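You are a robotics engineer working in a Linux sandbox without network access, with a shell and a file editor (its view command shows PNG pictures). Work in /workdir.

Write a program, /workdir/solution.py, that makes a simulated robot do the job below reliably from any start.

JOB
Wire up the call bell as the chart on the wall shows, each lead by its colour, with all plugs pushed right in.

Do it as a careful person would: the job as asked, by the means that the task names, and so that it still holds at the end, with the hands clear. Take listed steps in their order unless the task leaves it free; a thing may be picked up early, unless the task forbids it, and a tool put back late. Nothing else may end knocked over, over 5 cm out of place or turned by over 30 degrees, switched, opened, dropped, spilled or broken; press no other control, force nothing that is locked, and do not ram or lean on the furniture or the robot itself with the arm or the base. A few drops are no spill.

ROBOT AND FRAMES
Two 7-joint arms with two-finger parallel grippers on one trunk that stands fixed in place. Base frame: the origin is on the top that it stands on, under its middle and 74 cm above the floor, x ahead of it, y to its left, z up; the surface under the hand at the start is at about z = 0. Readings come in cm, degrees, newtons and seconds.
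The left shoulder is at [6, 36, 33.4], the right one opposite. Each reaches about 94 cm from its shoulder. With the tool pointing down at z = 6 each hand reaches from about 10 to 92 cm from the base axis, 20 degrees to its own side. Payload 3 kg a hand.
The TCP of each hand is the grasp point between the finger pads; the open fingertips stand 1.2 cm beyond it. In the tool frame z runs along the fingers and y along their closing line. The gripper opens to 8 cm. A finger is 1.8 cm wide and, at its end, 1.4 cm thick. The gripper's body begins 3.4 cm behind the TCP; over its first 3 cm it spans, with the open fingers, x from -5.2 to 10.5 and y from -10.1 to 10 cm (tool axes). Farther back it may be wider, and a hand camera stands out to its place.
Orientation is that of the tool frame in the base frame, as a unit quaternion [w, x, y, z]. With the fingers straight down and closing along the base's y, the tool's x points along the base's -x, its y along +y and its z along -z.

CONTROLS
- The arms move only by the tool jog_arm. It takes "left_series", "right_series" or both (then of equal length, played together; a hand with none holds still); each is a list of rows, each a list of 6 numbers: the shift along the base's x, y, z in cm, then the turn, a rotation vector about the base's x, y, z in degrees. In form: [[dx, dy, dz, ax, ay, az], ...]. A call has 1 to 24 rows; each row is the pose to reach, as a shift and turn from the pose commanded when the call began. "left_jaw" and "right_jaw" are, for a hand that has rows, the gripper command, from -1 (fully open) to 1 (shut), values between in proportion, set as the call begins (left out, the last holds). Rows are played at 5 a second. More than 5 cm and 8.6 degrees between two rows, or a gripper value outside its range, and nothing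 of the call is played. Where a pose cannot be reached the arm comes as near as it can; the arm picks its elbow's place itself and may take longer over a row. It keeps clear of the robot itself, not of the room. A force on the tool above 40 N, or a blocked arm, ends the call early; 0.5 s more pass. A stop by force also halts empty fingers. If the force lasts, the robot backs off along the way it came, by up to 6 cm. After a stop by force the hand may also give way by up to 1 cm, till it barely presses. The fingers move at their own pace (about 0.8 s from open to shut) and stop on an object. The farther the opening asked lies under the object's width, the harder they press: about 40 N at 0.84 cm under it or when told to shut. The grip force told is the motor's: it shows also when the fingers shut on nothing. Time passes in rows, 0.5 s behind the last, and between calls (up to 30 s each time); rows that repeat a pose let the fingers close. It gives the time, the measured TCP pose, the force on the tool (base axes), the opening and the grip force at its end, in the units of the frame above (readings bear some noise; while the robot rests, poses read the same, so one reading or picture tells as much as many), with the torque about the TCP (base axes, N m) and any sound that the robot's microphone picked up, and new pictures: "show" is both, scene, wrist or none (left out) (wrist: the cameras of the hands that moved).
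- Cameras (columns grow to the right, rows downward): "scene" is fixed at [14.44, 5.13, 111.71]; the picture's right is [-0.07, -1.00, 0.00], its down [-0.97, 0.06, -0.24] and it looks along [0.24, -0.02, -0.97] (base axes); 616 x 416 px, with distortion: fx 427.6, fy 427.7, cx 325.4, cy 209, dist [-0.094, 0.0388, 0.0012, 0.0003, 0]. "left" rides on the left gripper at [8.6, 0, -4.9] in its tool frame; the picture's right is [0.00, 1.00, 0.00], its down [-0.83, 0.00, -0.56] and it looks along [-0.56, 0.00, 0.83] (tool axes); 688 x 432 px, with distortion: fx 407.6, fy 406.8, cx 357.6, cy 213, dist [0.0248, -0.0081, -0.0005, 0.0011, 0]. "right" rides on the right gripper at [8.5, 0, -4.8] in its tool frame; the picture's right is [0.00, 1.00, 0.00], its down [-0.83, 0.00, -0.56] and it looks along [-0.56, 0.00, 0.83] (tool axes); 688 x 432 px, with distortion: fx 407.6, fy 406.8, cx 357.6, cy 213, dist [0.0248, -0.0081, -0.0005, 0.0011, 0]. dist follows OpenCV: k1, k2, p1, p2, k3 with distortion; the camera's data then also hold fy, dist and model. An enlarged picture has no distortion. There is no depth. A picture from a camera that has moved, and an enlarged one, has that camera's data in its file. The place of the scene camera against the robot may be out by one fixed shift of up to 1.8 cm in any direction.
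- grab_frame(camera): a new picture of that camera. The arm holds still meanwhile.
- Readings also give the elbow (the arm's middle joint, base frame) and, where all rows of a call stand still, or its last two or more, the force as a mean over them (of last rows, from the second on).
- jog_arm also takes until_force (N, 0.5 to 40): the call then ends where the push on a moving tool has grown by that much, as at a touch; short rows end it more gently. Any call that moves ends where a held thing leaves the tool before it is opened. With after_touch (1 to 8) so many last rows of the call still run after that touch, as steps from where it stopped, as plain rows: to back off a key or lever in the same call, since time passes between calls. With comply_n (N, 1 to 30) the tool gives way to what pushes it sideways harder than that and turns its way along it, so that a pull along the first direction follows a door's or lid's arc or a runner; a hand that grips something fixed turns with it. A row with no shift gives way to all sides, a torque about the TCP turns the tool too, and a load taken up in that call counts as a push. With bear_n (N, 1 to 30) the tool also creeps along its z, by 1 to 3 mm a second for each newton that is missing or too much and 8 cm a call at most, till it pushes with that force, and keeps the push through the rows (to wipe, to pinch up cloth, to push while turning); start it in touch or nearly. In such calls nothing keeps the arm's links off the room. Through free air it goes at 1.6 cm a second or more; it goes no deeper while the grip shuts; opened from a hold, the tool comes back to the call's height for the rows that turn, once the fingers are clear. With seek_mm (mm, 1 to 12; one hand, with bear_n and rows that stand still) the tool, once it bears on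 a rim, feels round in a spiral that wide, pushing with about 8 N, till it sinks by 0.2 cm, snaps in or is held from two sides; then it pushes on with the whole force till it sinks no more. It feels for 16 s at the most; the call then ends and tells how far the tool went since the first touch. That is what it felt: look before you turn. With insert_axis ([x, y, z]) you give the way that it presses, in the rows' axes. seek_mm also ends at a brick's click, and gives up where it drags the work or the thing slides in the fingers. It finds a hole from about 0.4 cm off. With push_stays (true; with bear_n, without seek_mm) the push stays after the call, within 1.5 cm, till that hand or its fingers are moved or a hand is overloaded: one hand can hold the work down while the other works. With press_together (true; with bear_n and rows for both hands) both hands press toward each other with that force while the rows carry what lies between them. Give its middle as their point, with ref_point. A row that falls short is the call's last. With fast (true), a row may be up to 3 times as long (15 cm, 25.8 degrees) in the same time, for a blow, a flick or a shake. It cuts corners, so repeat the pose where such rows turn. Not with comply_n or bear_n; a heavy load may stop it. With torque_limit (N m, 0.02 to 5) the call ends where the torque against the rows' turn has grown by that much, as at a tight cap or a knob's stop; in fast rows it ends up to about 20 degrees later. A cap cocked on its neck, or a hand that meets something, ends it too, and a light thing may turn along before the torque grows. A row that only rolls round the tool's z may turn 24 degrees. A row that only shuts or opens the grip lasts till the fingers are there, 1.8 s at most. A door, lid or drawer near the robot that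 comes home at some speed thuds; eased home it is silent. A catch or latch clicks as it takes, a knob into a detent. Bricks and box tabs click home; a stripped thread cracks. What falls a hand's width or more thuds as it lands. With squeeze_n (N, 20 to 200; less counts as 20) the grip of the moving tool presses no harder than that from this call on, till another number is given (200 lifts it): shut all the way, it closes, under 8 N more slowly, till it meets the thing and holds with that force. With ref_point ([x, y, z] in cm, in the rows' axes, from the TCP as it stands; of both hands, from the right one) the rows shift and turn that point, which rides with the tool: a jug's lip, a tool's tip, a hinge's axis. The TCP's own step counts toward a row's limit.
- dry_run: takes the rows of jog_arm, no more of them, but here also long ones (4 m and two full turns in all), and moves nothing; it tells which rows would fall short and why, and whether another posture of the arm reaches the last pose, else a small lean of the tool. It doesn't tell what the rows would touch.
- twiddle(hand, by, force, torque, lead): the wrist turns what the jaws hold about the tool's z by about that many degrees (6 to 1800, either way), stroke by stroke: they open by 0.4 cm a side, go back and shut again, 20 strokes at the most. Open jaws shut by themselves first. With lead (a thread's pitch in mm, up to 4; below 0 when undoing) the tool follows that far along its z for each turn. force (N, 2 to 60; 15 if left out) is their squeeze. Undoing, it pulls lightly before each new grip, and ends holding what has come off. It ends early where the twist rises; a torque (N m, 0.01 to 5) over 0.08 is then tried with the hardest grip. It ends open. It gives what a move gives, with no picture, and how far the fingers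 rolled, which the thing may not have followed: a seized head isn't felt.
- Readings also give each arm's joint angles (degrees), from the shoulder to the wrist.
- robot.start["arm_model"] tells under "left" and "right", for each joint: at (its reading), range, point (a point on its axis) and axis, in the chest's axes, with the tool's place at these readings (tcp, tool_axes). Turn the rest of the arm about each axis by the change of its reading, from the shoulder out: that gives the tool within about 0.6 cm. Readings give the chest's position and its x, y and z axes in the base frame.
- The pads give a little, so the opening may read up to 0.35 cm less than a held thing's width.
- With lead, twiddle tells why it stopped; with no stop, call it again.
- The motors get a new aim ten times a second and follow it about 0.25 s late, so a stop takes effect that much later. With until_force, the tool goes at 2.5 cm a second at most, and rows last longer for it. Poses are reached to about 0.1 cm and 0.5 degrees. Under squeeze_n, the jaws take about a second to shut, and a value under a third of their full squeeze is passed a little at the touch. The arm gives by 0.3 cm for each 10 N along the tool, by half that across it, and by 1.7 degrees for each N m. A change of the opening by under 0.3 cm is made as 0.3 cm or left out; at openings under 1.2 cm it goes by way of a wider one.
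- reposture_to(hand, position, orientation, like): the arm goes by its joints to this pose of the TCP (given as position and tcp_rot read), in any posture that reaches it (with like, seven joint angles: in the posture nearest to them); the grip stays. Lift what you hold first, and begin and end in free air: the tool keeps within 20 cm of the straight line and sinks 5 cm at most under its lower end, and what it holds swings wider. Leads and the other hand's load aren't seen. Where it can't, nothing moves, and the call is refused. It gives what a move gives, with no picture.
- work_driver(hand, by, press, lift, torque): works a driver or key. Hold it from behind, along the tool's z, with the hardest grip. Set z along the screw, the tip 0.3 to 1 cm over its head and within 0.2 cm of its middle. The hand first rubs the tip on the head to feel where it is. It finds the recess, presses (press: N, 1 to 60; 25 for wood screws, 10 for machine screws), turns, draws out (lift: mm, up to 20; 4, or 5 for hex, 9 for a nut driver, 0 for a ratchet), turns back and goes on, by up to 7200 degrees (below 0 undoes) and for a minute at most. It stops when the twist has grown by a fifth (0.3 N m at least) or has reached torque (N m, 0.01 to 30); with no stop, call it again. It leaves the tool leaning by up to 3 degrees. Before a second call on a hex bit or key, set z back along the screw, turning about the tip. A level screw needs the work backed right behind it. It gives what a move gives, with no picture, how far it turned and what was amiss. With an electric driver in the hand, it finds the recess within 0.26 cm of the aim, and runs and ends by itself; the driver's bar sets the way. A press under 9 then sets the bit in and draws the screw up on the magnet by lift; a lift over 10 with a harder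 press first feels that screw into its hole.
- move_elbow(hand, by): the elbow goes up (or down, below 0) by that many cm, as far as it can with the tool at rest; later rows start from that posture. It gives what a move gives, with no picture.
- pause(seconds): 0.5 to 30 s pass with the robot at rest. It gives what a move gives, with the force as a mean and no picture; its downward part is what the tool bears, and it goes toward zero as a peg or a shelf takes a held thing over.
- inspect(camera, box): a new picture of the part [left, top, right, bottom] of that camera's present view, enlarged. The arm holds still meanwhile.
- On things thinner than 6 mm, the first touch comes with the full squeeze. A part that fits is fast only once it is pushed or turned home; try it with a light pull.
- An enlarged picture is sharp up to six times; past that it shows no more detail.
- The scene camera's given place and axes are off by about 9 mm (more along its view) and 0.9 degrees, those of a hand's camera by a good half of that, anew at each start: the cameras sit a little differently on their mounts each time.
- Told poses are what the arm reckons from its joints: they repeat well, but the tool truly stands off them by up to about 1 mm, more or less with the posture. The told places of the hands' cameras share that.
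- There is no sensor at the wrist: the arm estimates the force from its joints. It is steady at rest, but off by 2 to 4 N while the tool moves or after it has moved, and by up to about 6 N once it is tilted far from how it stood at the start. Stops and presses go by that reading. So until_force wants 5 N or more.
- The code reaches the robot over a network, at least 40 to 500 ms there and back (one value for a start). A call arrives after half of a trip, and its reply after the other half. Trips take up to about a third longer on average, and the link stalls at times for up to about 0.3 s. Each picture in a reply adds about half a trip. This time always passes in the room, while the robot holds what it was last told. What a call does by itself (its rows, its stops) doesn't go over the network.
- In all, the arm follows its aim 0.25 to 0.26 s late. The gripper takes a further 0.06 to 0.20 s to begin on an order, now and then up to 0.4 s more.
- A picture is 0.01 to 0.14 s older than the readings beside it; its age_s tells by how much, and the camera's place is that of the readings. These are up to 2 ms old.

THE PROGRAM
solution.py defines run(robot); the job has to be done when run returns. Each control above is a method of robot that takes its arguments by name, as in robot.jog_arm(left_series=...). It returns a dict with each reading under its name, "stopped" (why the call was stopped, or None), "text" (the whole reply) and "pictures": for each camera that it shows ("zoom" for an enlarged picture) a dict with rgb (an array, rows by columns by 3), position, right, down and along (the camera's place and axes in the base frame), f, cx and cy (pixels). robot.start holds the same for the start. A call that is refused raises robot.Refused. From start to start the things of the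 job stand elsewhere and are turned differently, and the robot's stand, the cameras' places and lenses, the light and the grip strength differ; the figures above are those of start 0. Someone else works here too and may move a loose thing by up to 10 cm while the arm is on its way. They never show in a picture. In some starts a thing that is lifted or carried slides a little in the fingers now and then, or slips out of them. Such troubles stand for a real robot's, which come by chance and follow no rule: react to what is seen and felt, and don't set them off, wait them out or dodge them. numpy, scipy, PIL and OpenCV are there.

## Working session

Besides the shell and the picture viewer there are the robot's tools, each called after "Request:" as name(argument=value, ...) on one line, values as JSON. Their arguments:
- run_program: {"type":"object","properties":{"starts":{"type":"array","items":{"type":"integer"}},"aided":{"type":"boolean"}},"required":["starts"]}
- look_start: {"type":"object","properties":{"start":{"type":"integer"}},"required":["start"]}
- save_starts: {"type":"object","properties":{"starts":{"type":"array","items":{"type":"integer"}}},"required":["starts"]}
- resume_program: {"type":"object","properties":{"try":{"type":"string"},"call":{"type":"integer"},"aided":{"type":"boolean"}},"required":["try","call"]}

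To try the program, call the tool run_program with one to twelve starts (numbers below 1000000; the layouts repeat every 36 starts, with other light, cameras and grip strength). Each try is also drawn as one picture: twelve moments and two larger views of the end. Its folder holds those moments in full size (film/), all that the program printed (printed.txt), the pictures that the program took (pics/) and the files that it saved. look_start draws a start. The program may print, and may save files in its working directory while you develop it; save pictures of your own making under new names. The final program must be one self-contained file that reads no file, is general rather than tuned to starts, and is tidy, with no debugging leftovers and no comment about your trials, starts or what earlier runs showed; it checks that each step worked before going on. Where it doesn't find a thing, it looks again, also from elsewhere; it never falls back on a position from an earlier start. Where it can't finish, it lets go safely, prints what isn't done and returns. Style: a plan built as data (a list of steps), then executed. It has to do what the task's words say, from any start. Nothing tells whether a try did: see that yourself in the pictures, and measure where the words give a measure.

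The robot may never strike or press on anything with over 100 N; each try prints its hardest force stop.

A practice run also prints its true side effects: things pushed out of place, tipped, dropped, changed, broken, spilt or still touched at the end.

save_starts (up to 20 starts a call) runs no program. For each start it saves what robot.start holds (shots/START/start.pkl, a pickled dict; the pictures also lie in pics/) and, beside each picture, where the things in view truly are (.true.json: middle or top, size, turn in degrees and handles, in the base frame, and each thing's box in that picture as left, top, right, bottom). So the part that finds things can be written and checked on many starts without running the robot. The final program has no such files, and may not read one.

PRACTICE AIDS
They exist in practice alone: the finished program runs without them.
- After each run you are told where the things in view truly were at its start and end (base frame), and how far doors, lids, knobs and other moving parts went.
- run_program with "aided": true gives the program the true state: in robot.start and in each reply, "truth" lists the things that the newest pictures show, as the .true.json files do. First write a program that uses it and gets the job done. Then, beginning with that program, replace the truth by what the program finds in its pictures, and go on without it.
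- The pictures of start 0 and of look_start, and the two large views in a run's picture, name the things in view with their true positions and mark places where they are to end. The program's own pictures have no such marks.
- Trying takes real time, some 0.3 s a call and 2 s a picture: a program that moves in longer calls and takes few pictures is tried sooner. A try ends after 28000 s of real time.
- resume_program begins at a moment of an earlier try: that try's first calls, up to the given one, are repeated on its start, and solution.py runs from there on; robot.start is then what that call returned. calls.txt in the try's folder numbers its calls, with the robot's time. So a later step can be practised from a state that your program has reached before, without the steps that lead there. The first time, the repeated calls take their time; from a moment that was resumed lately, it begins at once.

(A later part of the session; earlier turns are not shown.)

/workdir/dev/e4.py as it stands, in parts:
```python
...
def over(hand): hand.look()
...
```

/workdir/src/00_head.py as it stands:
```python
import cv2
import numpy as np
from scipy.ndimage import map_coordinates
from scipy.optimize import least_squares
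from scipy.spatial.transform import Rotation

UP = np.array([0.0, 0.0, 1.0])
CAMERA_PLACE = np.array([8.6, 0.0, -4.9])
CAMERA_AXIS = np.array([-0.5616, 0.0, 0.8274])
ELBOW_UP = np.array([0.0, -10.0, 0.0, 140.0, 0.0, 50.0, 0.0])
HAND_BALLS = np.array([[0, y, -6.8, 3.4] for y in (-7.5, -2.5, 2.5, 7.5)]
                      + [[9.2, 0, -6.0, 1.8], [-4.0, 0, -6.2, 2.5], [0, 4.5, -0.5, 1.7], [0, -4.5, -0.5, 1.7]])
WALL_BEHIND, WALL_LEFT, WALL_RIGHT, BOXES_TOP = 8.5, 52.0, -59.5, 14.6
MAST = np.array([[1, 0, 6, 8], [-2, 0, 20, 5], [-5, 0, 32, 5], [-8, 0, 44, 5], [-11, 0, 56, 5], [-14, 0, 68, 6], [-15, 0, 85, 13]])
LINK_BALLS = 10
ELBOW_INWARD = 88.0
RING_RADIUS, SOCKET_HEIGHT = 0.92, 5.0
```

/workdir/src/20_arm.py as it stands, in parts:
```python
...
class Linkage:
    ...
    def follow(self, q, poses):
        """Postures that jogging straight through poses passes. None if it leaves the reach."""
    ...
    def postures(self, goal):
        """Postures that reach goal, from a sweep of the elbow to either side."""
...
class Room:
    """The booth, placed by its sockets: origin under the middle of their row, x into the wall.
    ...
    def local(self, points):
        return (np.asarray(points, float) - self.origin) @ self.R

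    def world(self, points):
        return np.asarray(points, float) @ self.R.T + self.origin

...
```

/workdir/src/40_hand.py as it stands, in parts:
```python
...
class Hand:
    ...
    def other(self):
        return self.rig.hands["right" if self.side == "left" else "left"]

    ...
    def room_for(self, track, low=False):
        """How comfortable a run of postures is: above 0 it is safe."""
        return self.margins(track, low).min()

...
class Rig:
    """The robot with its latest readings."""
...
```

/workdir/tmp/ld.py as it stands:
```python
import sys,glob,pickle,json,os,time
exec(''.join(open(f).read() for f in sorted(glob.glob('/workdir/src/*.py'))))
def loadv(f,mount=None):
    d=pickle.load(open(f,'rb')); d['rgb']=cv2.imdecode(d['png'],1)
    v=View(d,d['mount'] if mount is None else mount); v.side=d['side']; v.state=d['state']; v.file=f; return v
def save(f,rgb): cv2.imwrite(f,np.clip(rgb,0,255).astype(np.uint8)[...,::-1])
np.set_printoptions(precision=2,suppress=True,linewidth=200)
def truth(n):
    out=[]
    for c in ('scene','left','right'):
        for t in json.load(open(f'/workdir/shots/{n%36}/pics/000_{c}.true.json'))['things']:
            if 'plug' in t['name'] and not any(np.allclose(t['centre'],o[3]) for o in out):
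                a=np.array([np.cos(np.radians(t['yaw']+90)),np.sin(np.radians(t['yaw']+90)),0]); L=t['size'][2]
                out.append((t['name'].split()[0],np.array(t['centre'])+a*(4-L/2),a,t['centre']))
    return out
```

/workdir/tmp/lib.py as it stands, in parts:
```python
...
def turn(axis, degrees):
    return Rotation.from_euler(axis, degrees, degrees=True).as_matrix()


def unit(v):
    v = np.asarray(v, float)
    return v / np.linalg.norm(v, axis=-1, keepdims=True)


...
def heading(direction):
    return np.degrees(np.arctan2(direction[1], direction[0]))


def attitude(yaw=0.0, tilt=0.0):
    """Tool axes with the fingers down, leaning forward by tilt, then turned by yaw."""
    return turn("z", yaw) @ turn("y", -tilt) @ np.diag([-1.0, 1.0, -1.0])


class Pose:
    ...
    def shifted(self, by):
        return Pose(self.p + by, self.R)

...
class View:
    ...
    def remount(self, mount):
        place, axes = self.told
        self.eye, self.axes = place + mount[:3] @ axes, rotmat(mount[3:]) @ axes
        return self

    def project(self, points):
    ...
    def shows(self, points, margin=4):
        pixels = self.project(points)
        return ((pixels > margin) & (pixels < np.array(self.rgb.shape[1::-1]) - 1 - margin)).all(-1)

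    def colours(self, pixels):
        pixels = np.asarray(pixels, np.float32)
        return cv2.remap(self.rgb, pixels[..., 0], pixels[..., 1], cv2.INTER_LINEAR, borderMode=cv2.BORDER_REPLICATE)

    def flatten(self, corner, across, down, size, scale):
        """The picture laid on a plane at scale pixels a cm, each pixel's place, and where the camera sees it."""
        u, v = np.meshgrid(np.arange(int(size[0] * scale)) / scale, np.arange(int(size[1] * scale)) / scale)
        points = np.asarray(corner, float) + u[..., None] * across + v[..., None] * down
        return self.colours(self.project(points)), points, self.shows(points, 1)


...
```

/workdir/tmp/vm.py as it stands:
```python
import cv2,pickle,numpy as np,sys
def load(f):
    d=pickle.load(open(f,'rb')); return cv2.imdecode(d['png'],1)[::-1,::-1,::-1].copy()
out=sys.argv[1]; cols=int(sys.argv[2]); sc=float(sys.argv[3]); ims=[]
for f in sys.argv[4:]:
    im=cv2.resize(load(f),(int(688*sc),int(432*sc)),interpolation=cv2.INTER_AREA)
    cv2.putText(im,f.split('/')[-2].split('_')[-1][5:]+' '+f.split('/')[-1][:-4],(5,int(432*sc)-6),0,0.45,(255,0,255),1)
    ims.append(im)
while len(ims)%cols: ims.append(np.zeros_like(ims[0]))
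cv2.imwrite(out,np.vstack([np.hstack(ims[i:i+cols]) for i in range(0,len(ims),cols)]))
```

```bash
cd /workdir; sed -n '/^yellow/,$p' runs/008_start8/log.txt | grep -v picture | cut -c1-260; python tmp/vm.py tmp/m.png 4 0.58 runs/008_start8/v*_pre.pkl runs/008_start8/v*_held.pkl
```

```text
yellow [ 41.79809735 -14.85642213   1.3       ] [0.9961947  0.08715574 0.        ] 25.272078410221894 [ 84.23182323  25.28306596 -25.21043388 120.91304826 -22.61259401
  28.60316864  86.27057495]
#44 t=61.1 reposture_to left 0 {} -> p=[39.2, -15.05, 14.15] F=[1.7, 1.0, 3.1] o=7.99 g=0.0 q=[84, 25, -25, 121, -22, 29, 86] DEV 0 
#45 t=62.3 jog_arm left 3 {} -> p=[39.09, -15.1, 14.12] F=[2.0, 0.7, 2.2] o=7.99 g=0.1 q=[84, 25, -25, 121, -22, 29, 86]  
#47 t=64.0 jog_arm left 5 {'left_jaw': 0.25} -> p=[39.14, -15.13, 6.2] F=[0.6, 0.9, 0.0] o=3.03 g=0.0 q=[83, 36, -25, 119, -23, 20, 90]  
#49 t=66.0 jog_arm left 7 {} -> p=[39.19, -15.06, 2.22] F=[2.6, -0.7, 1.3] o=3.03 g=0.1 q=[82, 42, -24, 117, -22, 17, 91]  
#51 t=67.7 jog_arm left 3 {'left_jaw': 1.0} -> p=[39.19, -15.05, 2.2] F=[2.5, -0.6, 1.3] o=1.26 g=25.0 q=[82, 42, -24, 117, -22, 17, 91]  
   truth [([40.7, -8.1, 1.3], -85.0, 90, [0.6, 2.0]), ([41.3, -14.9, 1.3], -85.0, 90, [0.6, 2.0])]
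#55 t=69.7 jog_arm left 5 {} -> p=[39.16, -15.08, 9.18] F=[1.8, -1.0, -1.1] o=1.26 g=25.1 q=[83, 32, -24, 120, -22, 23, 88]  
#58 t=71.7 jog_arm left 6 {} -> p=[44.35, -25.44, 8.95] F=[0.3, 0.8, -0.4] o=1.26 g=24.7 q=[74, 46, -16, 93, -16, 33, 77]  
   truth [([40.9, -7.6, 1.3], -56.0, 90, [0.4, 2.2]), ([46.5, -25.4, 8.1], -90.0, 90, [7.3, 8.8])]
#62 t=73.4 jog_arm left 4 {} -> p=[44.34, -25.45, 5.98] F=[0.2, 0.3, 1.6] o=1.26 g=25.0 q=[74, 50, -17, 92, -16, 31, 78]  
   truth [([41.1, -7.8, 1.3], -54.0, 90, [0.5, 2.1]), ([46.5, -25.5, 5.1], -90.0, 90, [4.3, 5.8])]
#66 t=75.1 jog_arm left 4 {} -> p=[44.85, -25.46, 5.89] F=[-0.2, 0.9, 0.8] o=1.26 g=24.7 q=[74, 50, -16, 91, -16, 31, 77]  
#67 t=76.5 jog_arm left 4 {} -> p=[45.11, -25.43, 6.02] F=[-0.4, -1.9, 1.1] o=1.26 g=25.3 q=[74, 50, -16, 91, -16, 31, 77]  
#68 t=77.8 jog_arm left 4 {} -> p=[45.69, -25.46, 5.94] F=[-0.6, -2.3, 0.7] o=1.26 g=24.7 q=[73, 50, -16, 90, -16, 31, 76]  
#69 t=79.2 jog_arm left 4 {} -> p=[45.9, -25.47, 5.91] F=[-3.1, -2.1, 0.8] o=1.26 g=24.8 q=[73, 51, -16, 90, -16, 31, 76]  
#70 t=80.6 jog_arm left 4 {} -> p=[46.33, -25.48, 5.9] F=[-4.7, -2.3, -0.2] o=1.26 g=25.2 q=[72, 51, -16, 89, -15, 31, 76]  
#71 t=81.9 jog_arm left 4 {} -> p=[46.59, -25.45, 5.94] F=[-9.0, -3.0, -1.2] o=1.26 g=25.0 q=[72, 51, -16, 89, -15, 32, 75]  
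#72 t=83.3 jog_arm left 4 {} -> p=[46.83, -25.52, 5.95] F=[-17.1, -1.0, -0.4] o=1.26 g=25.4 q=[72, 52, -16, 88, -16, 32, 75]  
#73 t=84.7 jog_arm left 4 {} -> p=[47.81, -25.52, 5.96] F=[-15.0, -2.2, -0.2] o=1.26 g=24.4 q=[71, 52, -16, 87, -15, 32, 74]  
      ['heard: snap']
#74 t=86.0 jog_arm left 4 {} -> p=[47.9, -25.48, 5.95] F=[-16.3, -3.6, -0.4] o=1.26 g=25.2 q=[71, 52, -16, 87, -15, 32, 74]  
#75 t=87.4 jog_arm left 4 {} -> p=[47.92, -25.51, 5.98] F=[-26.4, -1.1, 1.9] o=1.26 g=25.3 q=[71, 52, -16, 86, -15, 32, 74]  
home [ 47.83188806 -25.433553     5.94784005]
   truth [([41.1, -7.7, 1.3], -50.0, 90, [0.5, 2.1]), ([50.0, -25.5, 5.1], -90.0, 90, [4.4, 5.8])]
#79 t=89.6 jog_arm left 3 {'left_jaw': 0.30000000000000004} -> p=[47.91, -25.51, 5.97] F=[0.0, -0.4, 0.6] o=2.77 g=0.1 q=[71, 52, -15, 86, -15, 32, 74]  
   truth [([41.1, -7.7, 1.3], -50.0, 90, [0.5, 2.1]), ([50.0, -25.5, 5.1], -90.0, 90, [4.4, 5.8])]
#81 t=91.2 jog_arm left 5 {} -> p=[47.26, -25.05, 12.0] F=[0.8, 0.2, 0.9] o=2.77 g=0.1 q=[73, 44, -17, 91, -16, 36, 75]  
```

View /workdir/tmp/m.png

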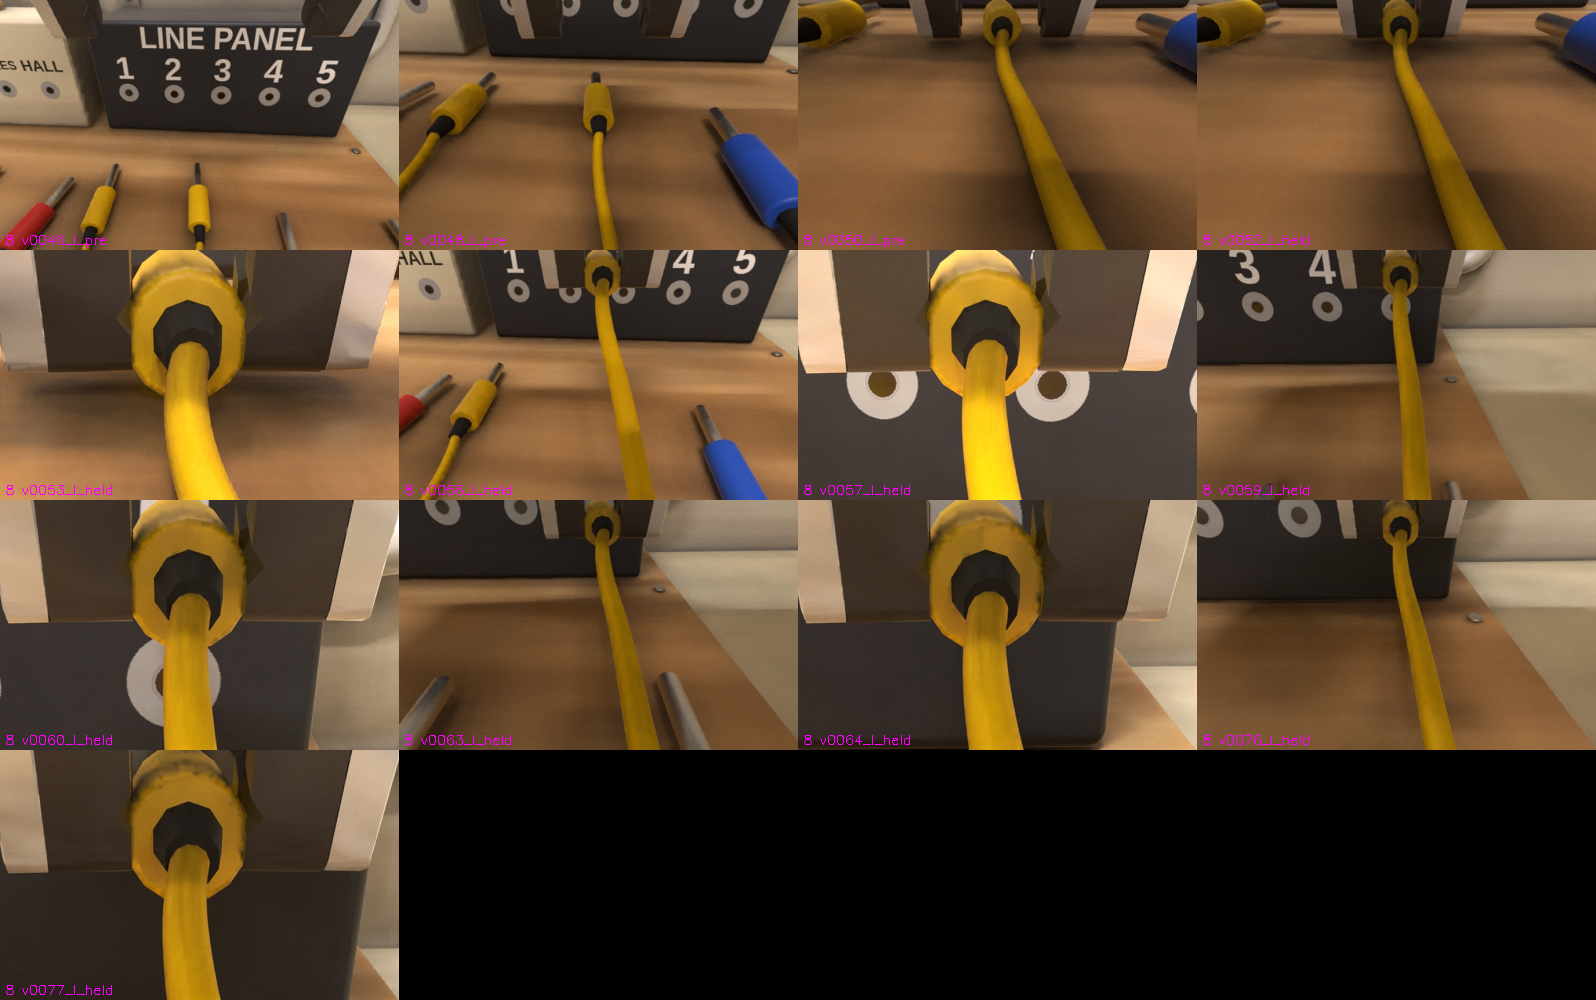

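```bash
cd /workdir; cat > tmp/k1.py <<'EOF'
exec(open('/workdir/tmp/ld.py').read())
class R:
    class Refused(Exception): pass
r=R(); r.start=pickle.load(open(f'shots/0/start.pkl','rb')); rig=Rig(r); rig.room=Room((50.5,2.5,0),0,0); rig.state=dict(rig.state)
h=rig.hands['left']; o=h.other
up=[q for q in o.arm.postures(o.rest) if o.room_for([q])>0]; rig.state['right_joint angles']=min(up,key=lambda q:abs(q[0])+abs(q[2]))
print(h.arm.range.T)
def grip(S,yaw,tilt,roll=0):
    M=turn('z',yaw)@turn('x',roll); return Pose(np.array(S)+M@[-2.65,0,.87],M@attitude(0,tilt))
def best(poses):
    b=(-99,None)
    for q in h.arm.postures(poses[0]):
        if h.room_for([q],True)<=b[0]: continue
        t=h.arm.follow(q,poses[1:])
        if t:
            c=h.room_for(t,True)
            if c>b[0]: b=(c,q)
    return b
print('insert: rows tilt,roll; cols y')
ys=(0.5,5,9.5,14.5,19.5,30.5)
for tilt,roll in((23,0),(20,0),(15,0),(10,0),(0,0),(25,10),(25,-10),(27,20),(27,-20),(27,35),(27,-35)):
    out=[]
    for y in ys:
        g=grip([50.5,y,5],0,tilt,roll); c,q=best([g.shifted([-4,0,2]),g.shifted([-4,0,0]),g]); out.append('%4.0f'%c)
    print(tilt,roll,*out, q)
for tilt in (23,10):
  for yaw in (-60,-30,0,30,60):
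    print('pick tilt',tilt,'yaw',yaw,' cols y -15..30')
    for x in (28,36,44):
        out=[]
        for y in (-25,-15,-5,0,5,10,15,20,25,30):
            g=grip([x,y,1.3],yaw,tilt); c,q=best([g.shifted([0,0,6]),g]); out.append('%4.0f'%c)
        print('   x',x,*out)
EOF
time python tmp/k1.py
```

```text
[[-164.  -99. -164.    6. -164.  -33. -209.]
 [ 164.   99.  164.  174.  164.  179.  119.]]
insert: rows tilt,roll; cols y
23 0   31   29   27   -1   -4  -99 None
20 0   32   28   26   23    3  -99 None
15 0   34   30   26   23   20   11 [ 39.57  13.86 -43.01 159.36 -64.06 -10.86  63.6 ]
10 0   36   31   28   23   21   16 [101.1   44.65 -73.68 154.98  91.18  36.42 -51.39]
0 0   40   36   31   27   24   20 [ 99.98  52.68 -77.27 151.46  80.09  51.96 -43.75]
25 10   34   28   24   21   14   -1 [ -34.61   10.87   36.4   153.92 -118.09   17.54  113.34]
25 -10  -99  -99  -99  -99  -99  -99 None
27 20   38   31   27   22   17    5 [ -32.31   10.     40.41  155.91 -110.35   29.01  107.64]
27 -20    0  -99  -99  -99  -99   18 [ -18.87    9.83   27.3   152.3   137.74   14.78 -124.31]
27 35   40   39   33   27   23   14 [-25.75  12.92  43.34 155.52 -98.96  47.26  99.07]
27 -35  -99  -99  -99  -99  -99   14 [ -17.16    8.58   18.35  156.86  118.34   32.14 -105.52]
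pick tilt 23 yaw -60  cols y -15..30
   x 28   39   34    2  -99  -99  -99  -99  -99  -99  -99
   x 36   34   34    8  -99  -99   19   14   13    5    3
   x 44   38   39   39   34   31   27   25   19   15   14
pick tilt 23 yaw -30  cols y -15..30
   x 28   26   24   12    1   -3  -99  -99  -99  -99  -99
   x 36   41   27   13    9    6  -99  -99  -99  -99  -99
   x 44   39   29   31   11    6    2   -2  -99  -99   17
pick tilt 23 yaw 0  cols y -15..30
   x 28   -8   15   12   13    6   -0  -99  -99  -99  -99
   x 36   21   22   25   20   15    7  -50  -57  -99  -99
   x 44   34   35   31   26   19   13   -7  -22  -41  -99
pick tilt 23 yaw 30  cols y -15..30
   x 28  -21   -0    4    6   12    5   -0   -2  -99  -99
   x 36    4    8   13   15   18   13    7    0   -3  -99
   x 44   15   16   22   24   27   21   17   15    8  -99
pick tilt 23 yaw 60  cols y -15..30
   x 28  -43  -38  -25   -7   -8    4    7    0   -1  -99
   x 36  -21  -15   -2    2    4    9   15    9    3    2
   x 44    3    4    6    7   11   19   22   19   15   13
pick tilt 10 yaw -60  cols y -15..30
   x 28   52   40   25   18   11  -99   -7  -99  -99  -99
   x 36   49   43   30   25   19   14   10    6    3    2
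   x 44   41   50   39   34   29   25   21   18   16   15
pick tilt 10 yaw -30  cols y -15..30
   x 28   31   38   22   15   12  -99   -4  -99  -99  -99
   x 36   52   44   31   26   19   13  -99    4  -99  -22
   x 44   43   47   37   32   28   23   20   16   14   12
pick tilt 10 yaw 0  cols y -15..30
   x 28   14   36   23   16   10    3    0  -99  -99  -99
   x 36   39   47   30   24   19   13    9    2  -99   -5
   x 44   43   49   39   33   28   23   19   16   14   12
pick tilt 10 yaw 30  cols y -15..30
   x 28    4   17   21   18   13    8    1   -2  -99  -99
   x 36   17   24   33   28   21   16   11    5    3    1
   x 44   28   34   41   37   31   25   21   18   15   13
pick tilt 10 yaw 60  cols y -15..30
   x 28  -26   -9    6   11   14   12    5    0  -12  -99
   x 36    0    4   13   18   22   20   14   10    7    3
   x 44    9   14   18   23   29   30   26   22   18   16
real	0m18.815s
user	0m18.252s
sys	0m0.164s
```

```bash
cd /workdir; cat > src/60_plugs.py <<'EOF'


# ---------------------------------------------------------------- plugs

def ramp(value, zero, one):
    return np.clip((value - zero) / (one - zero), 0, 1)


def colour_shares(rgb, wood):
    """For each lead colour, how much each pixel is of it (0 to 1). wood is how the board looks in that light."""
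    balanced = rgb * (WOOD / wood) + 1.0
    r, g, b = np.moveaxis(balanced / balanced.sum(-1, keepdims=True), -1, 0)
    shares = {"red": ramp(r - g, 0.24, 0.44),
              "green": ramp(g - np.maximum(r, b), -0.04, 0.18),
              "blue": ramp(b - np.maximum(r, g), -0.06, 0.14),
              "yellow": ramp(g - b, 0.18, 0.29) * ramp(r - g, -0.02, 0.04)}
    dark = ramp(balanced[..., 0] / WOOD[0], 0.8, 0.5) * ramp(r - b, 0.26, 0.15)
    shares["black"] = dark * ramp(np.max(list(shares.values()), axis=0), 0.5, 0.1)
    return shares


class Plug:
    """A plug by its shoulder (where the pin leaves the body) and the way its pin points."""

    def __init__(self, colour, shoulder, axis):
        self.colour, self.shoulder, self.axis = colour, np.array(shoulder, float), unit(axis)
        self.side = unit(np.cross(UP, self.axis))
        self.top = np.cross(self.axis, self.side)

    def at(self, along):
        return self.shoulder + np.multiply.outer(along, self.axis)

    @property
    def middle(self):
        return self.at(-BODY_LENGTH / 2)

    def varied(self, change):
        """Shifted along, across and up (cm), then swung sideways and upward (degrees) about its middle."""
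        frame = np.array([self.axis, self.side, self.top])
        axis = unit(np.r_[1.0, np.tan(np.radians(change[3:]))] @ frame)
        return Plug(self.colour, self.middle + change[:3] @ frame + axis * BODY_LENGTH / 2, axis)

    def outside(self, view, pixels, start, end, radius):
        """How many pixels each of pixels lies outside the outline of the round part from start to end."""
        angles = np.linspace(0, 2 * np.pi, 20, endpoint=False)
        circle = radius * (np.outer(np.cos(angles), self.side) + np.outer(np.sin(angles), self.top))
        rim = view.project(np.vstack([self.at(start) + circle, self.at(end) + circle]))
        rim = rim[cv2.convexHull(rim.astype(np.float32), returnPoints=False)[:, 0]]
        normals = unit((np.roll(rim, -1, 0) - rim)[:, ::-1] * [1, -1])
        return (pixels @ normals.T - (rim * normals).sum(1)).max(1)


class Outline:
    """The pixels around a plug in one picture, to hold a guess of its pose against."""

    def __init__(self, view, plug, wood):
        self.view = view
        self.scale = view.focal[0] / ((plug.middle - view.eye) @ view.axes[2])
        ends = view.project(plug.at([0, -BODY_LENGTH]))
        low = np.maximum(ends.min(0) - 1.8 * self.scale, 0)
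        high = np.minimum(ends.max(0) + 1.8 * self.scale, np.array(view.rgb.shape[1::-1]) - 1)
        grid = np.stack(np.meshgrid(*[np.arange(a, b, max(self.scale / 16, 0.7)) for a, b in zip(low, high)]), -1)
        shares = {colour: share.ravel() for colour, share in colour_shares(view.colours(grid), wood).items()}
        pixels = grid.reshape(-1, 2)
        foreign = np.max([share for colour, share in shares.items() if colour not in (plug.colour, "black")], axis=0)
        use = (plug.outside(view, pixels, 0, -BODY_LENGTH, BODY_RADIUS) < 0.6 * self.scale) & (foreign < 0.3)
        use &= plug.outside(view, pixels, -BODY_LENGTH, -BODY_LENGTH - 2.5, 0.45) > 0
        if plug.colour == "black":
            use &= (plug.outside(view, pixels, 0, 1.5, 0.45) > 0) | (plug.outside(view, pixels, -0.5, -1, 0.6) < 0)
        self.pixels, self.share = pixels[use], shares[plug.colour][use]

    def cover(self, plug):
        outside = plug.outside(self.view, self.pixels, 0, -BODY_LENGTH, BODY_RADIUS)
        return 0.5 - 0.5 * np.tanh(outside / (0.07 * self.scale))

    def misses(self, plug):
        return self.cover(plug) - self.share

    def overlap(self, plug):
        cover = self.cover(plug)
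        return np.minimum(cover, self.share).sum() / (np.maximum(cover, self.share).sum() + 1e-6)


def fit_plug(plug, views, wood):
    """The pose of a lying plug that fits its outline in views best, and how well it fits (0 to 1)."""
    for _ in range(2):
        if not all(view.shows(plug.middle, 6) for view in views):
            return plug, 0.0
        outlines = [Outline(view, plug, wood) for view in views]

        def misses(change):
            guess = plug.varied(change)
            lying = [6 * (guess.middle[2] - BOARD_TOP - BODY_RADIUS), 20 * guess.axis[2]]
            return np.concatenate([outline.misses(guess) for outline in outlines] + [lying])

        plug = plug.varied(least_squares(misses, np.zeros(5), x_scale=[1, 1, 1, 30, 30], ftol=1e-3, max_nfev=20).x)
    return plug, min(outline.overlap(plug) for outline in outlines)


class BoardMap:
    """A picture laid flat on the board: where the leads of each colour lie."""

    SCALE = 10

    def __init__(self, view, room, height=BOARD_TOP + BODY_RADIUS):
        self.view, self.room, self.corner = view, room, room.world([0, 48, height])
        rgb, self.points, self.seen = view.flatten(self.corner, -room.left, -room.inward, (96, 48), self.SCALE)
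        self.seen &= view.project(self.points)[..., 1] < FINGER_ROW * view.rgb.shape[0]
        x, y, _ = np.moveaxis(room.local(self.points), -1, 0)
        board = rgb[self.seen & (x > -30) & (np.abs(y) < 30)]
        warm = board[board[:, 0] > 1.7 * board[:, 2]]
        self.wood = np.median(warm, axis=0) if len(warm) > 500 else WOOD
        self.shares = {colour: share * self.seen for colour, share in colour_shares(rgb, self.wood).items()}

    def sample(self, layer, points):
        offset = (points - self.corner) * self.SCALE
        return map_coordinates(layer.astype(np.float32), [-offset @ self.room.inward, -offset @ self.room.left], order=1)

    def plugs(self, colour):
        """The loose plugs of a colour that the picture shows."""
        share = self.shares[colour]
        bodies = (cv2.GaussianBlur(share.astype(np.float32), (0, 0), 0.45 * self.SCALE) > 0.55).astype(np.uint8)
        count, _, stats, middles = cv2.connectedComponentsWithStats(bodies)
        found = []
        for i in np.flatnonzero(stats[1:, cv2.CC_STAT_AREA] > 0.25 * self.SCALE ** 2) + 1:
            middle = self.points[int(middles[i, 1]), int(middles[i, 0])]
            if stats[i, cv2.CC_STAT_AREA] > 16 * self.SCALE ** 2 or self.room.local(middle)[0] > -1.0:
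                continue
            plug, fit = fit_plug(self.guess(colour, middle), [self.view], self.wood)
            if fit > 0.6 and all(np.linalg.norm(plug.middle - other.middle) > 1 for other in found):
                found.append(self.pointed(plug))
        return found

    def guess(self, colour, middle):
        """The best of all headings for a body near middle."""
        along, across = np.meshgrid(np.linspace(-1.4, 1.4, 8), [-1.2, -0.45, 0, 0.45, 1.2])
        weights = np.where(np.abs(across) < 1, 1.0, -1.0)
        axes = np.array([turn("z", yaw)[:, 0] for yaw in range(0, 180, 6)])
        points = middle + along[..., None, None] * axes + across[..., None, None] * np.cross(UP, axes)
        axis = axes[np.argmax((self.sample(self.shares[colour], points) * weights[..., None]).sum((0, 1)))]
        return self.pointed(Plug(colour, middle + axis * BODY_LENGTH / 2, axis))

    def pointed(self, plug):
        """The plug, turned end for end if its cable is found at the wrong end."""
        def cable(axis):
            ways = np.array([turn("z", bend) @ axis for bend in range(-30, 31, 5)])
            points = plug.middle - 2.0 * axis - np.linspace(1.0, 2.4, 8)[:, None, None] * ways
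            return self.sample(self.shares[plug.colour], points).mean(0).max()

        if cable(plug.axis) + 0.15 * plug.axis @ self.room.inward >= cable(-plug.axis):
            return plug
        return Plug(plug.colour, plug.at(-BODY_LENGTH), -plug.axis)
EOF
cat >> /dev/null; python - <<'EOF'
s=open('/workdir/src/00_head.py').read()
s=s.replace("RING_RADIUS, SOCKET_HEIGHT = 0.92, 5.0","RING_RADIUS, SOCKET_HEIGHT = 0.92, 5.0\nBOARD_TOP, WOOD = 0.6, np.array([145.0, 100.0, 60.0])\nBODY_LENGTH, BODY_RADIUS = 3.0, 0.7\nFINGER_ROW = 0.88")
open('/workdir/src/00_head.py','w').write(s)
EOF
cat > tmp/p2.py <<'EOF'
exec(open('/workdir/tmp/ld.py').read())
E=[]
for n in (0,4,6,9,19,25,29,30):
    ml,mr,P=pickle.load(open(f'tmp/cal{n}.pkl','rb')); room=Room([P[:,0].mean(),(P[0,1]+P[-1,1])/2,0],0,0); T=truth(n)
    for f in sorted(glob.glob(f'runs/007_start{n}/v*over.pkl')):
        v=loadv(f); v.remount(ml if v.side=='left' else mr); t=time.time()
        B=BoardMap(v,room); out=[]; got=set()
        for c in B.shares:
            for p in B.plugs(c):
                i=min(range(len(T)),key=lambda i:np.linalg.norm(T[i][1]-p.shoulder)+100*(T[i][0]!=c)); d=p.shoulder-T[i][1]
                e=[d@T[i][2],d@np.cross(UP,T[i][2]),d[2],(heading(p.axis)-heading(T[i][2])+180)%360-180,np.degrees(p.axis[2]),Outline(v,p,B.wood).overlap(p)]
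                got.add(i); E.append(e)
                if np.abs(e[:3]).max()>.25 or abs(e[3])>4 or e[5]<.75: out.append(f'{c}{np.round(p.shoulder[:2])}{np.array(e)}')
        print(n,v.side[0],len(got),'%.1fs'%(time.time()-t),*out,'MISSED',[(c,np.round(v.project(s-1.5*a))) for i,(c,s,a,_) in enumerate(T) if i not in got and v.shows(s-1.5*a,10)])
E=np.array(E); print(np.median(E,0),np.percentile(np.abs(E),90,axis=0))
EOF
python tmp/p2.py
```

```text
0 l 8 0.5s green[44. 14.][ 0.16  0.46 -0.29  1.41 -0.65  0.95] green[41.  8.][ 0.1   0.41 -0.32  2.67 -2.29  0.96] MISSED []
0 r 7 0.5s green[44. 14.][ 0.26  0.16 -0.28  1.99 -4.95  0.95] green[41.  8.][ 0.22  0.11 -0.29  0.9  -4.34  0.94] black[32. 19.][ 0.61  0.18 -0.48  3.47 -3.25  0.83] black[30. 26.][ 0.3   0.28 -0.68  2.46 -6.92  0.81] MISSED []
4 l 7 0.4s green[39. 12.][ 0.12  0.23 -0.25  3.26 -3.61  0.96] MISSED []
4 r 8 0.5s green[39. 18.][ 0.1   0.11 -0.29  0.82 -4.66  0.95] yellow[37. -4.][-0.17  0.28  0.13 -1.88 -1.41  0.92] yellow[ 36. -11.][-0.06  0.11  0.02 -7.48 -3.88  0.92] black[44. 23.][ 0.32  0.06 -0.43 -2.1  -9.17  0.84] black[42. 30.][  0.54   0.2   -0.62   2.28 -13.07   0.85] MISSED []
6 l 8 0.5s MISSED []
6 r 8 0.5s yellow[44. -7.][-0.31  0.26  0.37 -0.49  0.52  0.88] yellow[ 43. -14.][-0.03  0.04  0.07 -6.82 -1.5   0.91] black[33. 18.][ 0.38 -0.25 -0.69 -2.57 -6.3   0.8 ] black[33. 24.][ 0.43 -0.   -0.76  0.62 -9.34  0.79] MISSED []
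9 l 8 0.4s MISSED []
9 r 6 0.5s black[45. 29.][  0.45   0.41  -0.59   7.22 -10.24   0.78] black[45. 22.][  0.45  -6.59  -0.54   5.73 -10.99   0.81] MISSED []
19 l 6 0.3s red[43.  7.][ 0.13  0.25 -0.23  3.18 -3.81  0.96] red[42.  1.][ 0.15  0.26 -0.27  2.36 -3.71  0.95] MISSED []
19 r 8 0.5s green[32. 23.][ 0.06  0.01 -0.26 -0.17 -2.96  0.95] yellow[29. -2.][-0.06  0.36  0.28 -0.08  0.5   0.89] black[45. 26.][  0.38   0.03  -0.49  -0.36 -10.79   0.84] black[43. 33.][  0.44   0.15  -0.6    2.94 -12.43   0.85] MISSED []
25 l 3 0.4s blue[ 38. -22.][  3.46 -22.81  -0.21   8.99  -3.02   0.94] blue[ 37. -15.][  2.21 -16.11  -0.27   9.98  -3.12   0.94] yellow[ 34. -10.][ -1.02 -10.59   0.13   4.97   0.45   0.92] yellow[34. -3.][-1.56 -3.98  0.11  4.93 -1.09  0.93] MISSED []
25 r 6 0.4s yellow[33. -3.][-1.64 -3.65  0.16  3.57 -1.6   0.91] black[36. 24.][-0.11  0.03 -0.39  5.42 -4.2   0.83] black[34. 31.][  0.47   0.18  -0.88   4.24 -13.17   0.78] MISSED []
29 l 6 0.4s green[43. 17.][ 0.02  0.26 -0.24  0.41 -1.55  0.96] MISSED []
29 r 7 0.5s black[38. 28.][ 0.29  0.56 -0.77  7.7  -8.4   0.8 ] black[36. 22.][ 0.27  0.34 -0.71  3.8  -8.17  0.83] MISSED []
30 l 9 0.5s red[45.  8.][ 0.11  0.26 -0.28  3.93 -3.89  0.95] red[43.  1.][ 0.07  0.12 -0.26  2.26 -3.34  0.95] green[33.  5.][ 0.08  0.15 -0.28  0.12 -2.08  0.95] black[36. 12.][-0.28  0.44 -0.43 -6.04 -1.9   0.77] MISSED []
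30 r 8 0.6s yellow[ 45. -11.][-0.18  0.36  0.26  0.39  1.7   0.9 ] yellow[45. -4.][-0.28  0.32  0.31  0.75  1.63  0.88] black[36. 19.][ 0.25  0.1  -0.63  2.56 -9.09  0.83] black[36. 12.][ 0.26  0.02 -0.63 -0.02 -8.78  0.84] MISSED []
[ 0.08  0.03 -0.19  0.19 -2.39  0.94] [0.39 0.36 0.5  3.99 7.17 0.96]
```

```bash
cd /workdir; python - <<'EOF'
s=open('src/60_plugs.py').read()
s=s.replace('''    def cover(self, plug):
        outside = plug.outside(self.view, self.pixels, 0, -BODY_LENGTH, BODY_RADIUS)
        return 0.5 - 0.5 * np.tanh(outside / (0.07 * self.scale))

    def misses(self, plug):
        return self.cover(plug) - self.share
''','''    def cover(self, plug, swell=0.0):
        outside = plug.outside(self.view, self.pixels, 0, -BODY_LENGTH, BODY_RADIUS)
        return 0.5 - 0.5 * np.tanh((outside / self.scale - swell) / 0.07)
''')
s=s.replace('''            guess = plug.varied(change)
            lying = [6 * (guess.middle[2] - BOARD_TOP - BODY_RADIUS), 20 * guess.axis[2]]
            return np.concatenate([outline.misses(guess) for outline in outlines] + [lying])

        plug = plug.varied(least_squares(misses, np.zeros(5), x_scale=[1, 1, 1, 30, 30], ftol=1e-3, max_nfev=20).x)
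''','''            guess = plug.varied(change[:5])
            lying = stiffness * np.array([guess.middle[2] - BOARD_TOP - BODY_RADIUS, 4 * guess.axis[2]])
            return np.concatenate([outline.cover(guess, swell) - outline.share
                                   for outline, swell in zip(outlines, change[5:])] + [lying, 10 * change[5:]])

        scales = [1, 1, 1, 30, 30] + [1] * len(views)
        plug = plug.varied(least_squares(misses, np.zeros(len(scales)), x_scale=scales, ftol=1e-3, max_nfev=20).x[:5])
''')
s=s.replace('''    for _ in range(2):
        if not all(view.shows''','''    stiffness = 40 if len(views) == 1 else 8
    for _ in range(2):
        if not all(view.shows''')
open('src/60_plugs.py','w').write(s)
EOF
python tmp/p2.py | cut -c1-330
cat > tmp/p3.py <<'EOF'
exec(open('/workdir/tmp/ld.py').read())
ims=[]
for n in (0,4,6,9,25,30):
    ml,mr,P=pickle.load(open(f'tmp/cal{n}.pkl','rb')); room=Room([P[:,0].mean(),(P[0,1]+P[-1,1])/2,0],0,0)
    v=loadv(glob.glob(f'runs/007_start{n}/v*r_over.pkl')[0],mr); B=BoardMap(v,room)
    p=B.plugs('black')[0]; c=v.project(p.middle).astype(int); a=v.rgb[c[1]-45:c[1]+45,c[0]-30:c[0]+30][::-1,::-1]
    s=colour_shares(a,B.wood)['black']
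    ims.append(cv2.resize(np.vstack([a*1.6,np.dstack([s]*3)*255]).astype(np.float32),None,fx=4,fy=4,interpolation=0))
save('tmp/m.png',np.hstack(ims))
EOF
python tmp/p3.py
```

```text
0 l 8 0.6s MISSED []
0 r 7 0.5s black[32. 19.][ 0.34  0.1  -0.1   1.2  -0.02  0.82] MISSED []
4 l 7 0.4s MISSED []
4 r 8 0.5s black[42. 30.][ 0.36  0.15 -0.    1.   -0.09  0.8 ] MISSED []
6 l 8 0.5s MISSED []
6 r 8 0.5s MISSED []
9 l 8 0.5s MISSED []
9 r 6 0.5s black[44. 22.][ 0.3  -6.78 -0.    0.77 -0.07  0.78] MISSED []
19 l 6 0.4s MISSED []
19 r 8 0.7s MISSED []
25 l 3 0.5s blue[ 38. -22.][  3.36 -22.72  -0.    10.53  -0.05   0.93] blue[ 37. -15.][  2.09 -16.06  -0.    10.82  -0.04   0.92] yellow[ 34. -10.][ -0.96 -10.59  -0.     4.85  -0.02   0.92] yellow[34. -3.][-1.5  -3.93 -0.    4.75 -0.05  0.92] MISSED []
25 r 6 0.5s yellow[34. -3.][-1.54 -3.76 -0.    4.78 -0.05  0.9 ] black[34. 30.][ 0.12 -0.03 -0.    0.45 -0.05  0.74] MISSED []
29 l 6 0.4s MISSED []
29 r 7 0.5s MISSED []
30 l 9 0.5s MISSED []
30 r 9 0.7s MISSED []
[ 0.01  0.02 -0.    0.04 -0.05  0.93] [0.19 0.15 0.   1.27 0.08 0.95]
```

View /workdir/tmp/m.png

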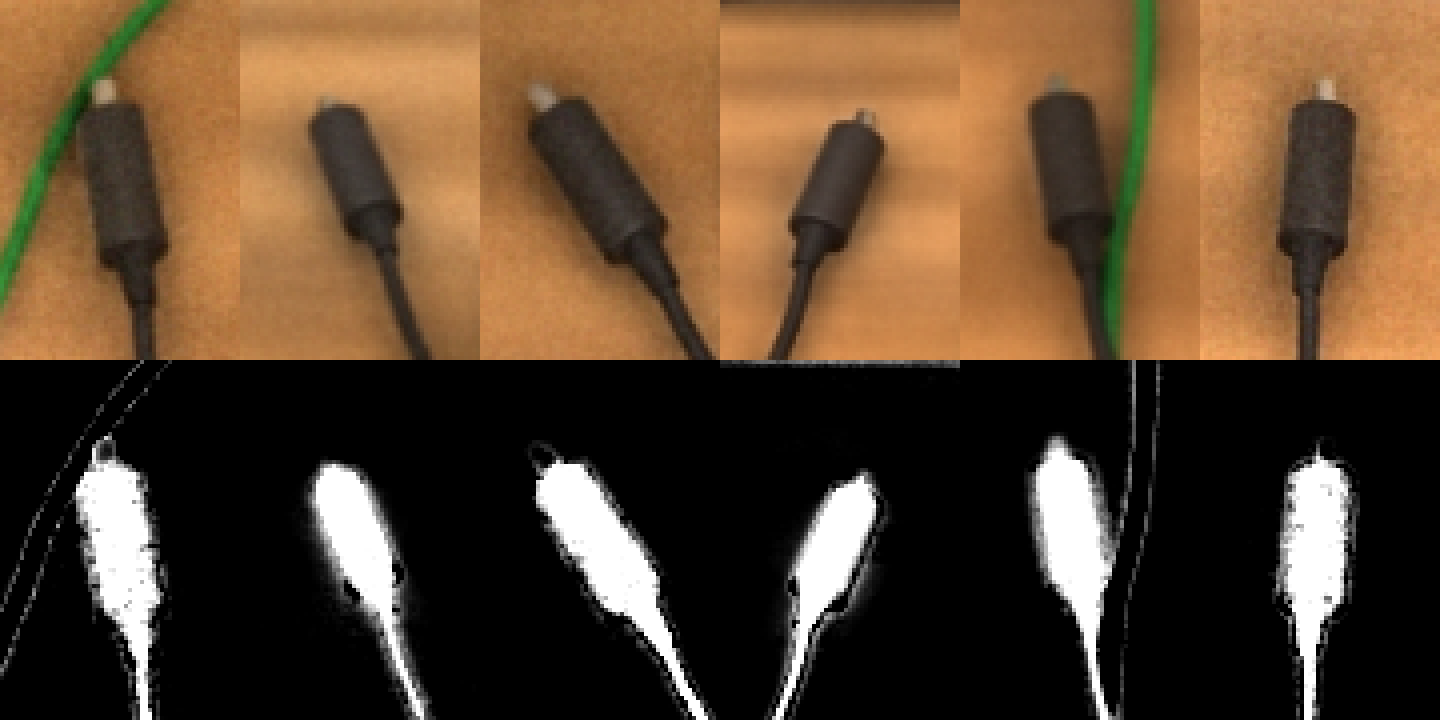

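```bash
cd /workdir; python - <<'EOF'
s=open('src/60_plugs.py').read()
s=s.replace('''    dark = ramp(balanced[..., 0] / WOOD[0], 0.8, 0.5) * ramp(r - b, 0.26, 0.15)
''','''    light = balanced[..., 0] / WOOD[0]
    dark = np.maximum(ramp(light, 0.58, 0.36), ramp(light, 0.8, 0.5) * ramp(r - b, 0.24, 0.14))
''')
s=s.replace('''        shares = {colour: share.ravel() for colour, share in colour_shares(view.colours(grid), wood).items()}
        pixels = grid.reshape(-1, 2)
''','''        pixels, rgb = grid.reshape(-1, 2), view.colours(grid).reshape(-1, 3)
        shares = colour_shares(rgb, wood * max(np.percentile(rgb[:, 0], 60) / wood[0], 0.4))
''')
s=s.replace('''        self.shares = {colour: share * self.seen for colour, share in colour_shares(rgb, self.wood).items()}
''','''        light = np.clip(cv2.medianBlur(rgb[..., 0].astype(np.uint8), 5 * self.SCALE + 1) / self.wood[0], 0.5, 1.3)
        shares = colour_shares(rgb, self.wood * light[..., None])
        self.shares = {colour: share * self.seen for colour, share in shares.items()}
''')
open('src/60_plugs.py','w').write(s)
EOF
python tmp/p2.py | cut -c1-230
```

```text
0 l 8 0.6s MISSED []
0 r 7 0.5s MISSED []
4 l 7 0.6s MISSED []
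4 r 8 0.6s MISSED []
6 l 8 0.5s MISSED []
6 r 8 0.6s MISSED []
9 l 8 0.5s MISSED []
9 r 6 0.4s black[44. 22.][-0.05 -6.85 -0.    0.46 -0.01  0.89] MISSED []
19 l 6 0.4s MISSED []
19 r 8 0.5s MISSED []
25 l 3 0.4s blue[ 38. -22.][  3.36 -22.72  -0.    10.53  -0.05   0.93] blue[ 37. -15.][  2.09 -16.06  -0.    10.82  -0.04   0.92] yellow[ 34. -10.][ -0.96 -10.59  -0.     4.85  -0.02   0.92] yellow[34. -3.][-1.5  -3.93 -0.    4.75
25 r 6 0.5s yellow[34. -3.][-1.54 -3.76 -0.    4.79 -0.05  0.9 ] MISSED []
29 l 6 0.4s MISSED []
29 r 7 0.5s MISSED []
30 l 9 0.5s MISSED []
30 r 9 0.6s MISSED []
[-0.    0.01 -0.    0.03 -0.04  0.93] [0.11 0.14 0.   1.13 0.07 0.95]
```

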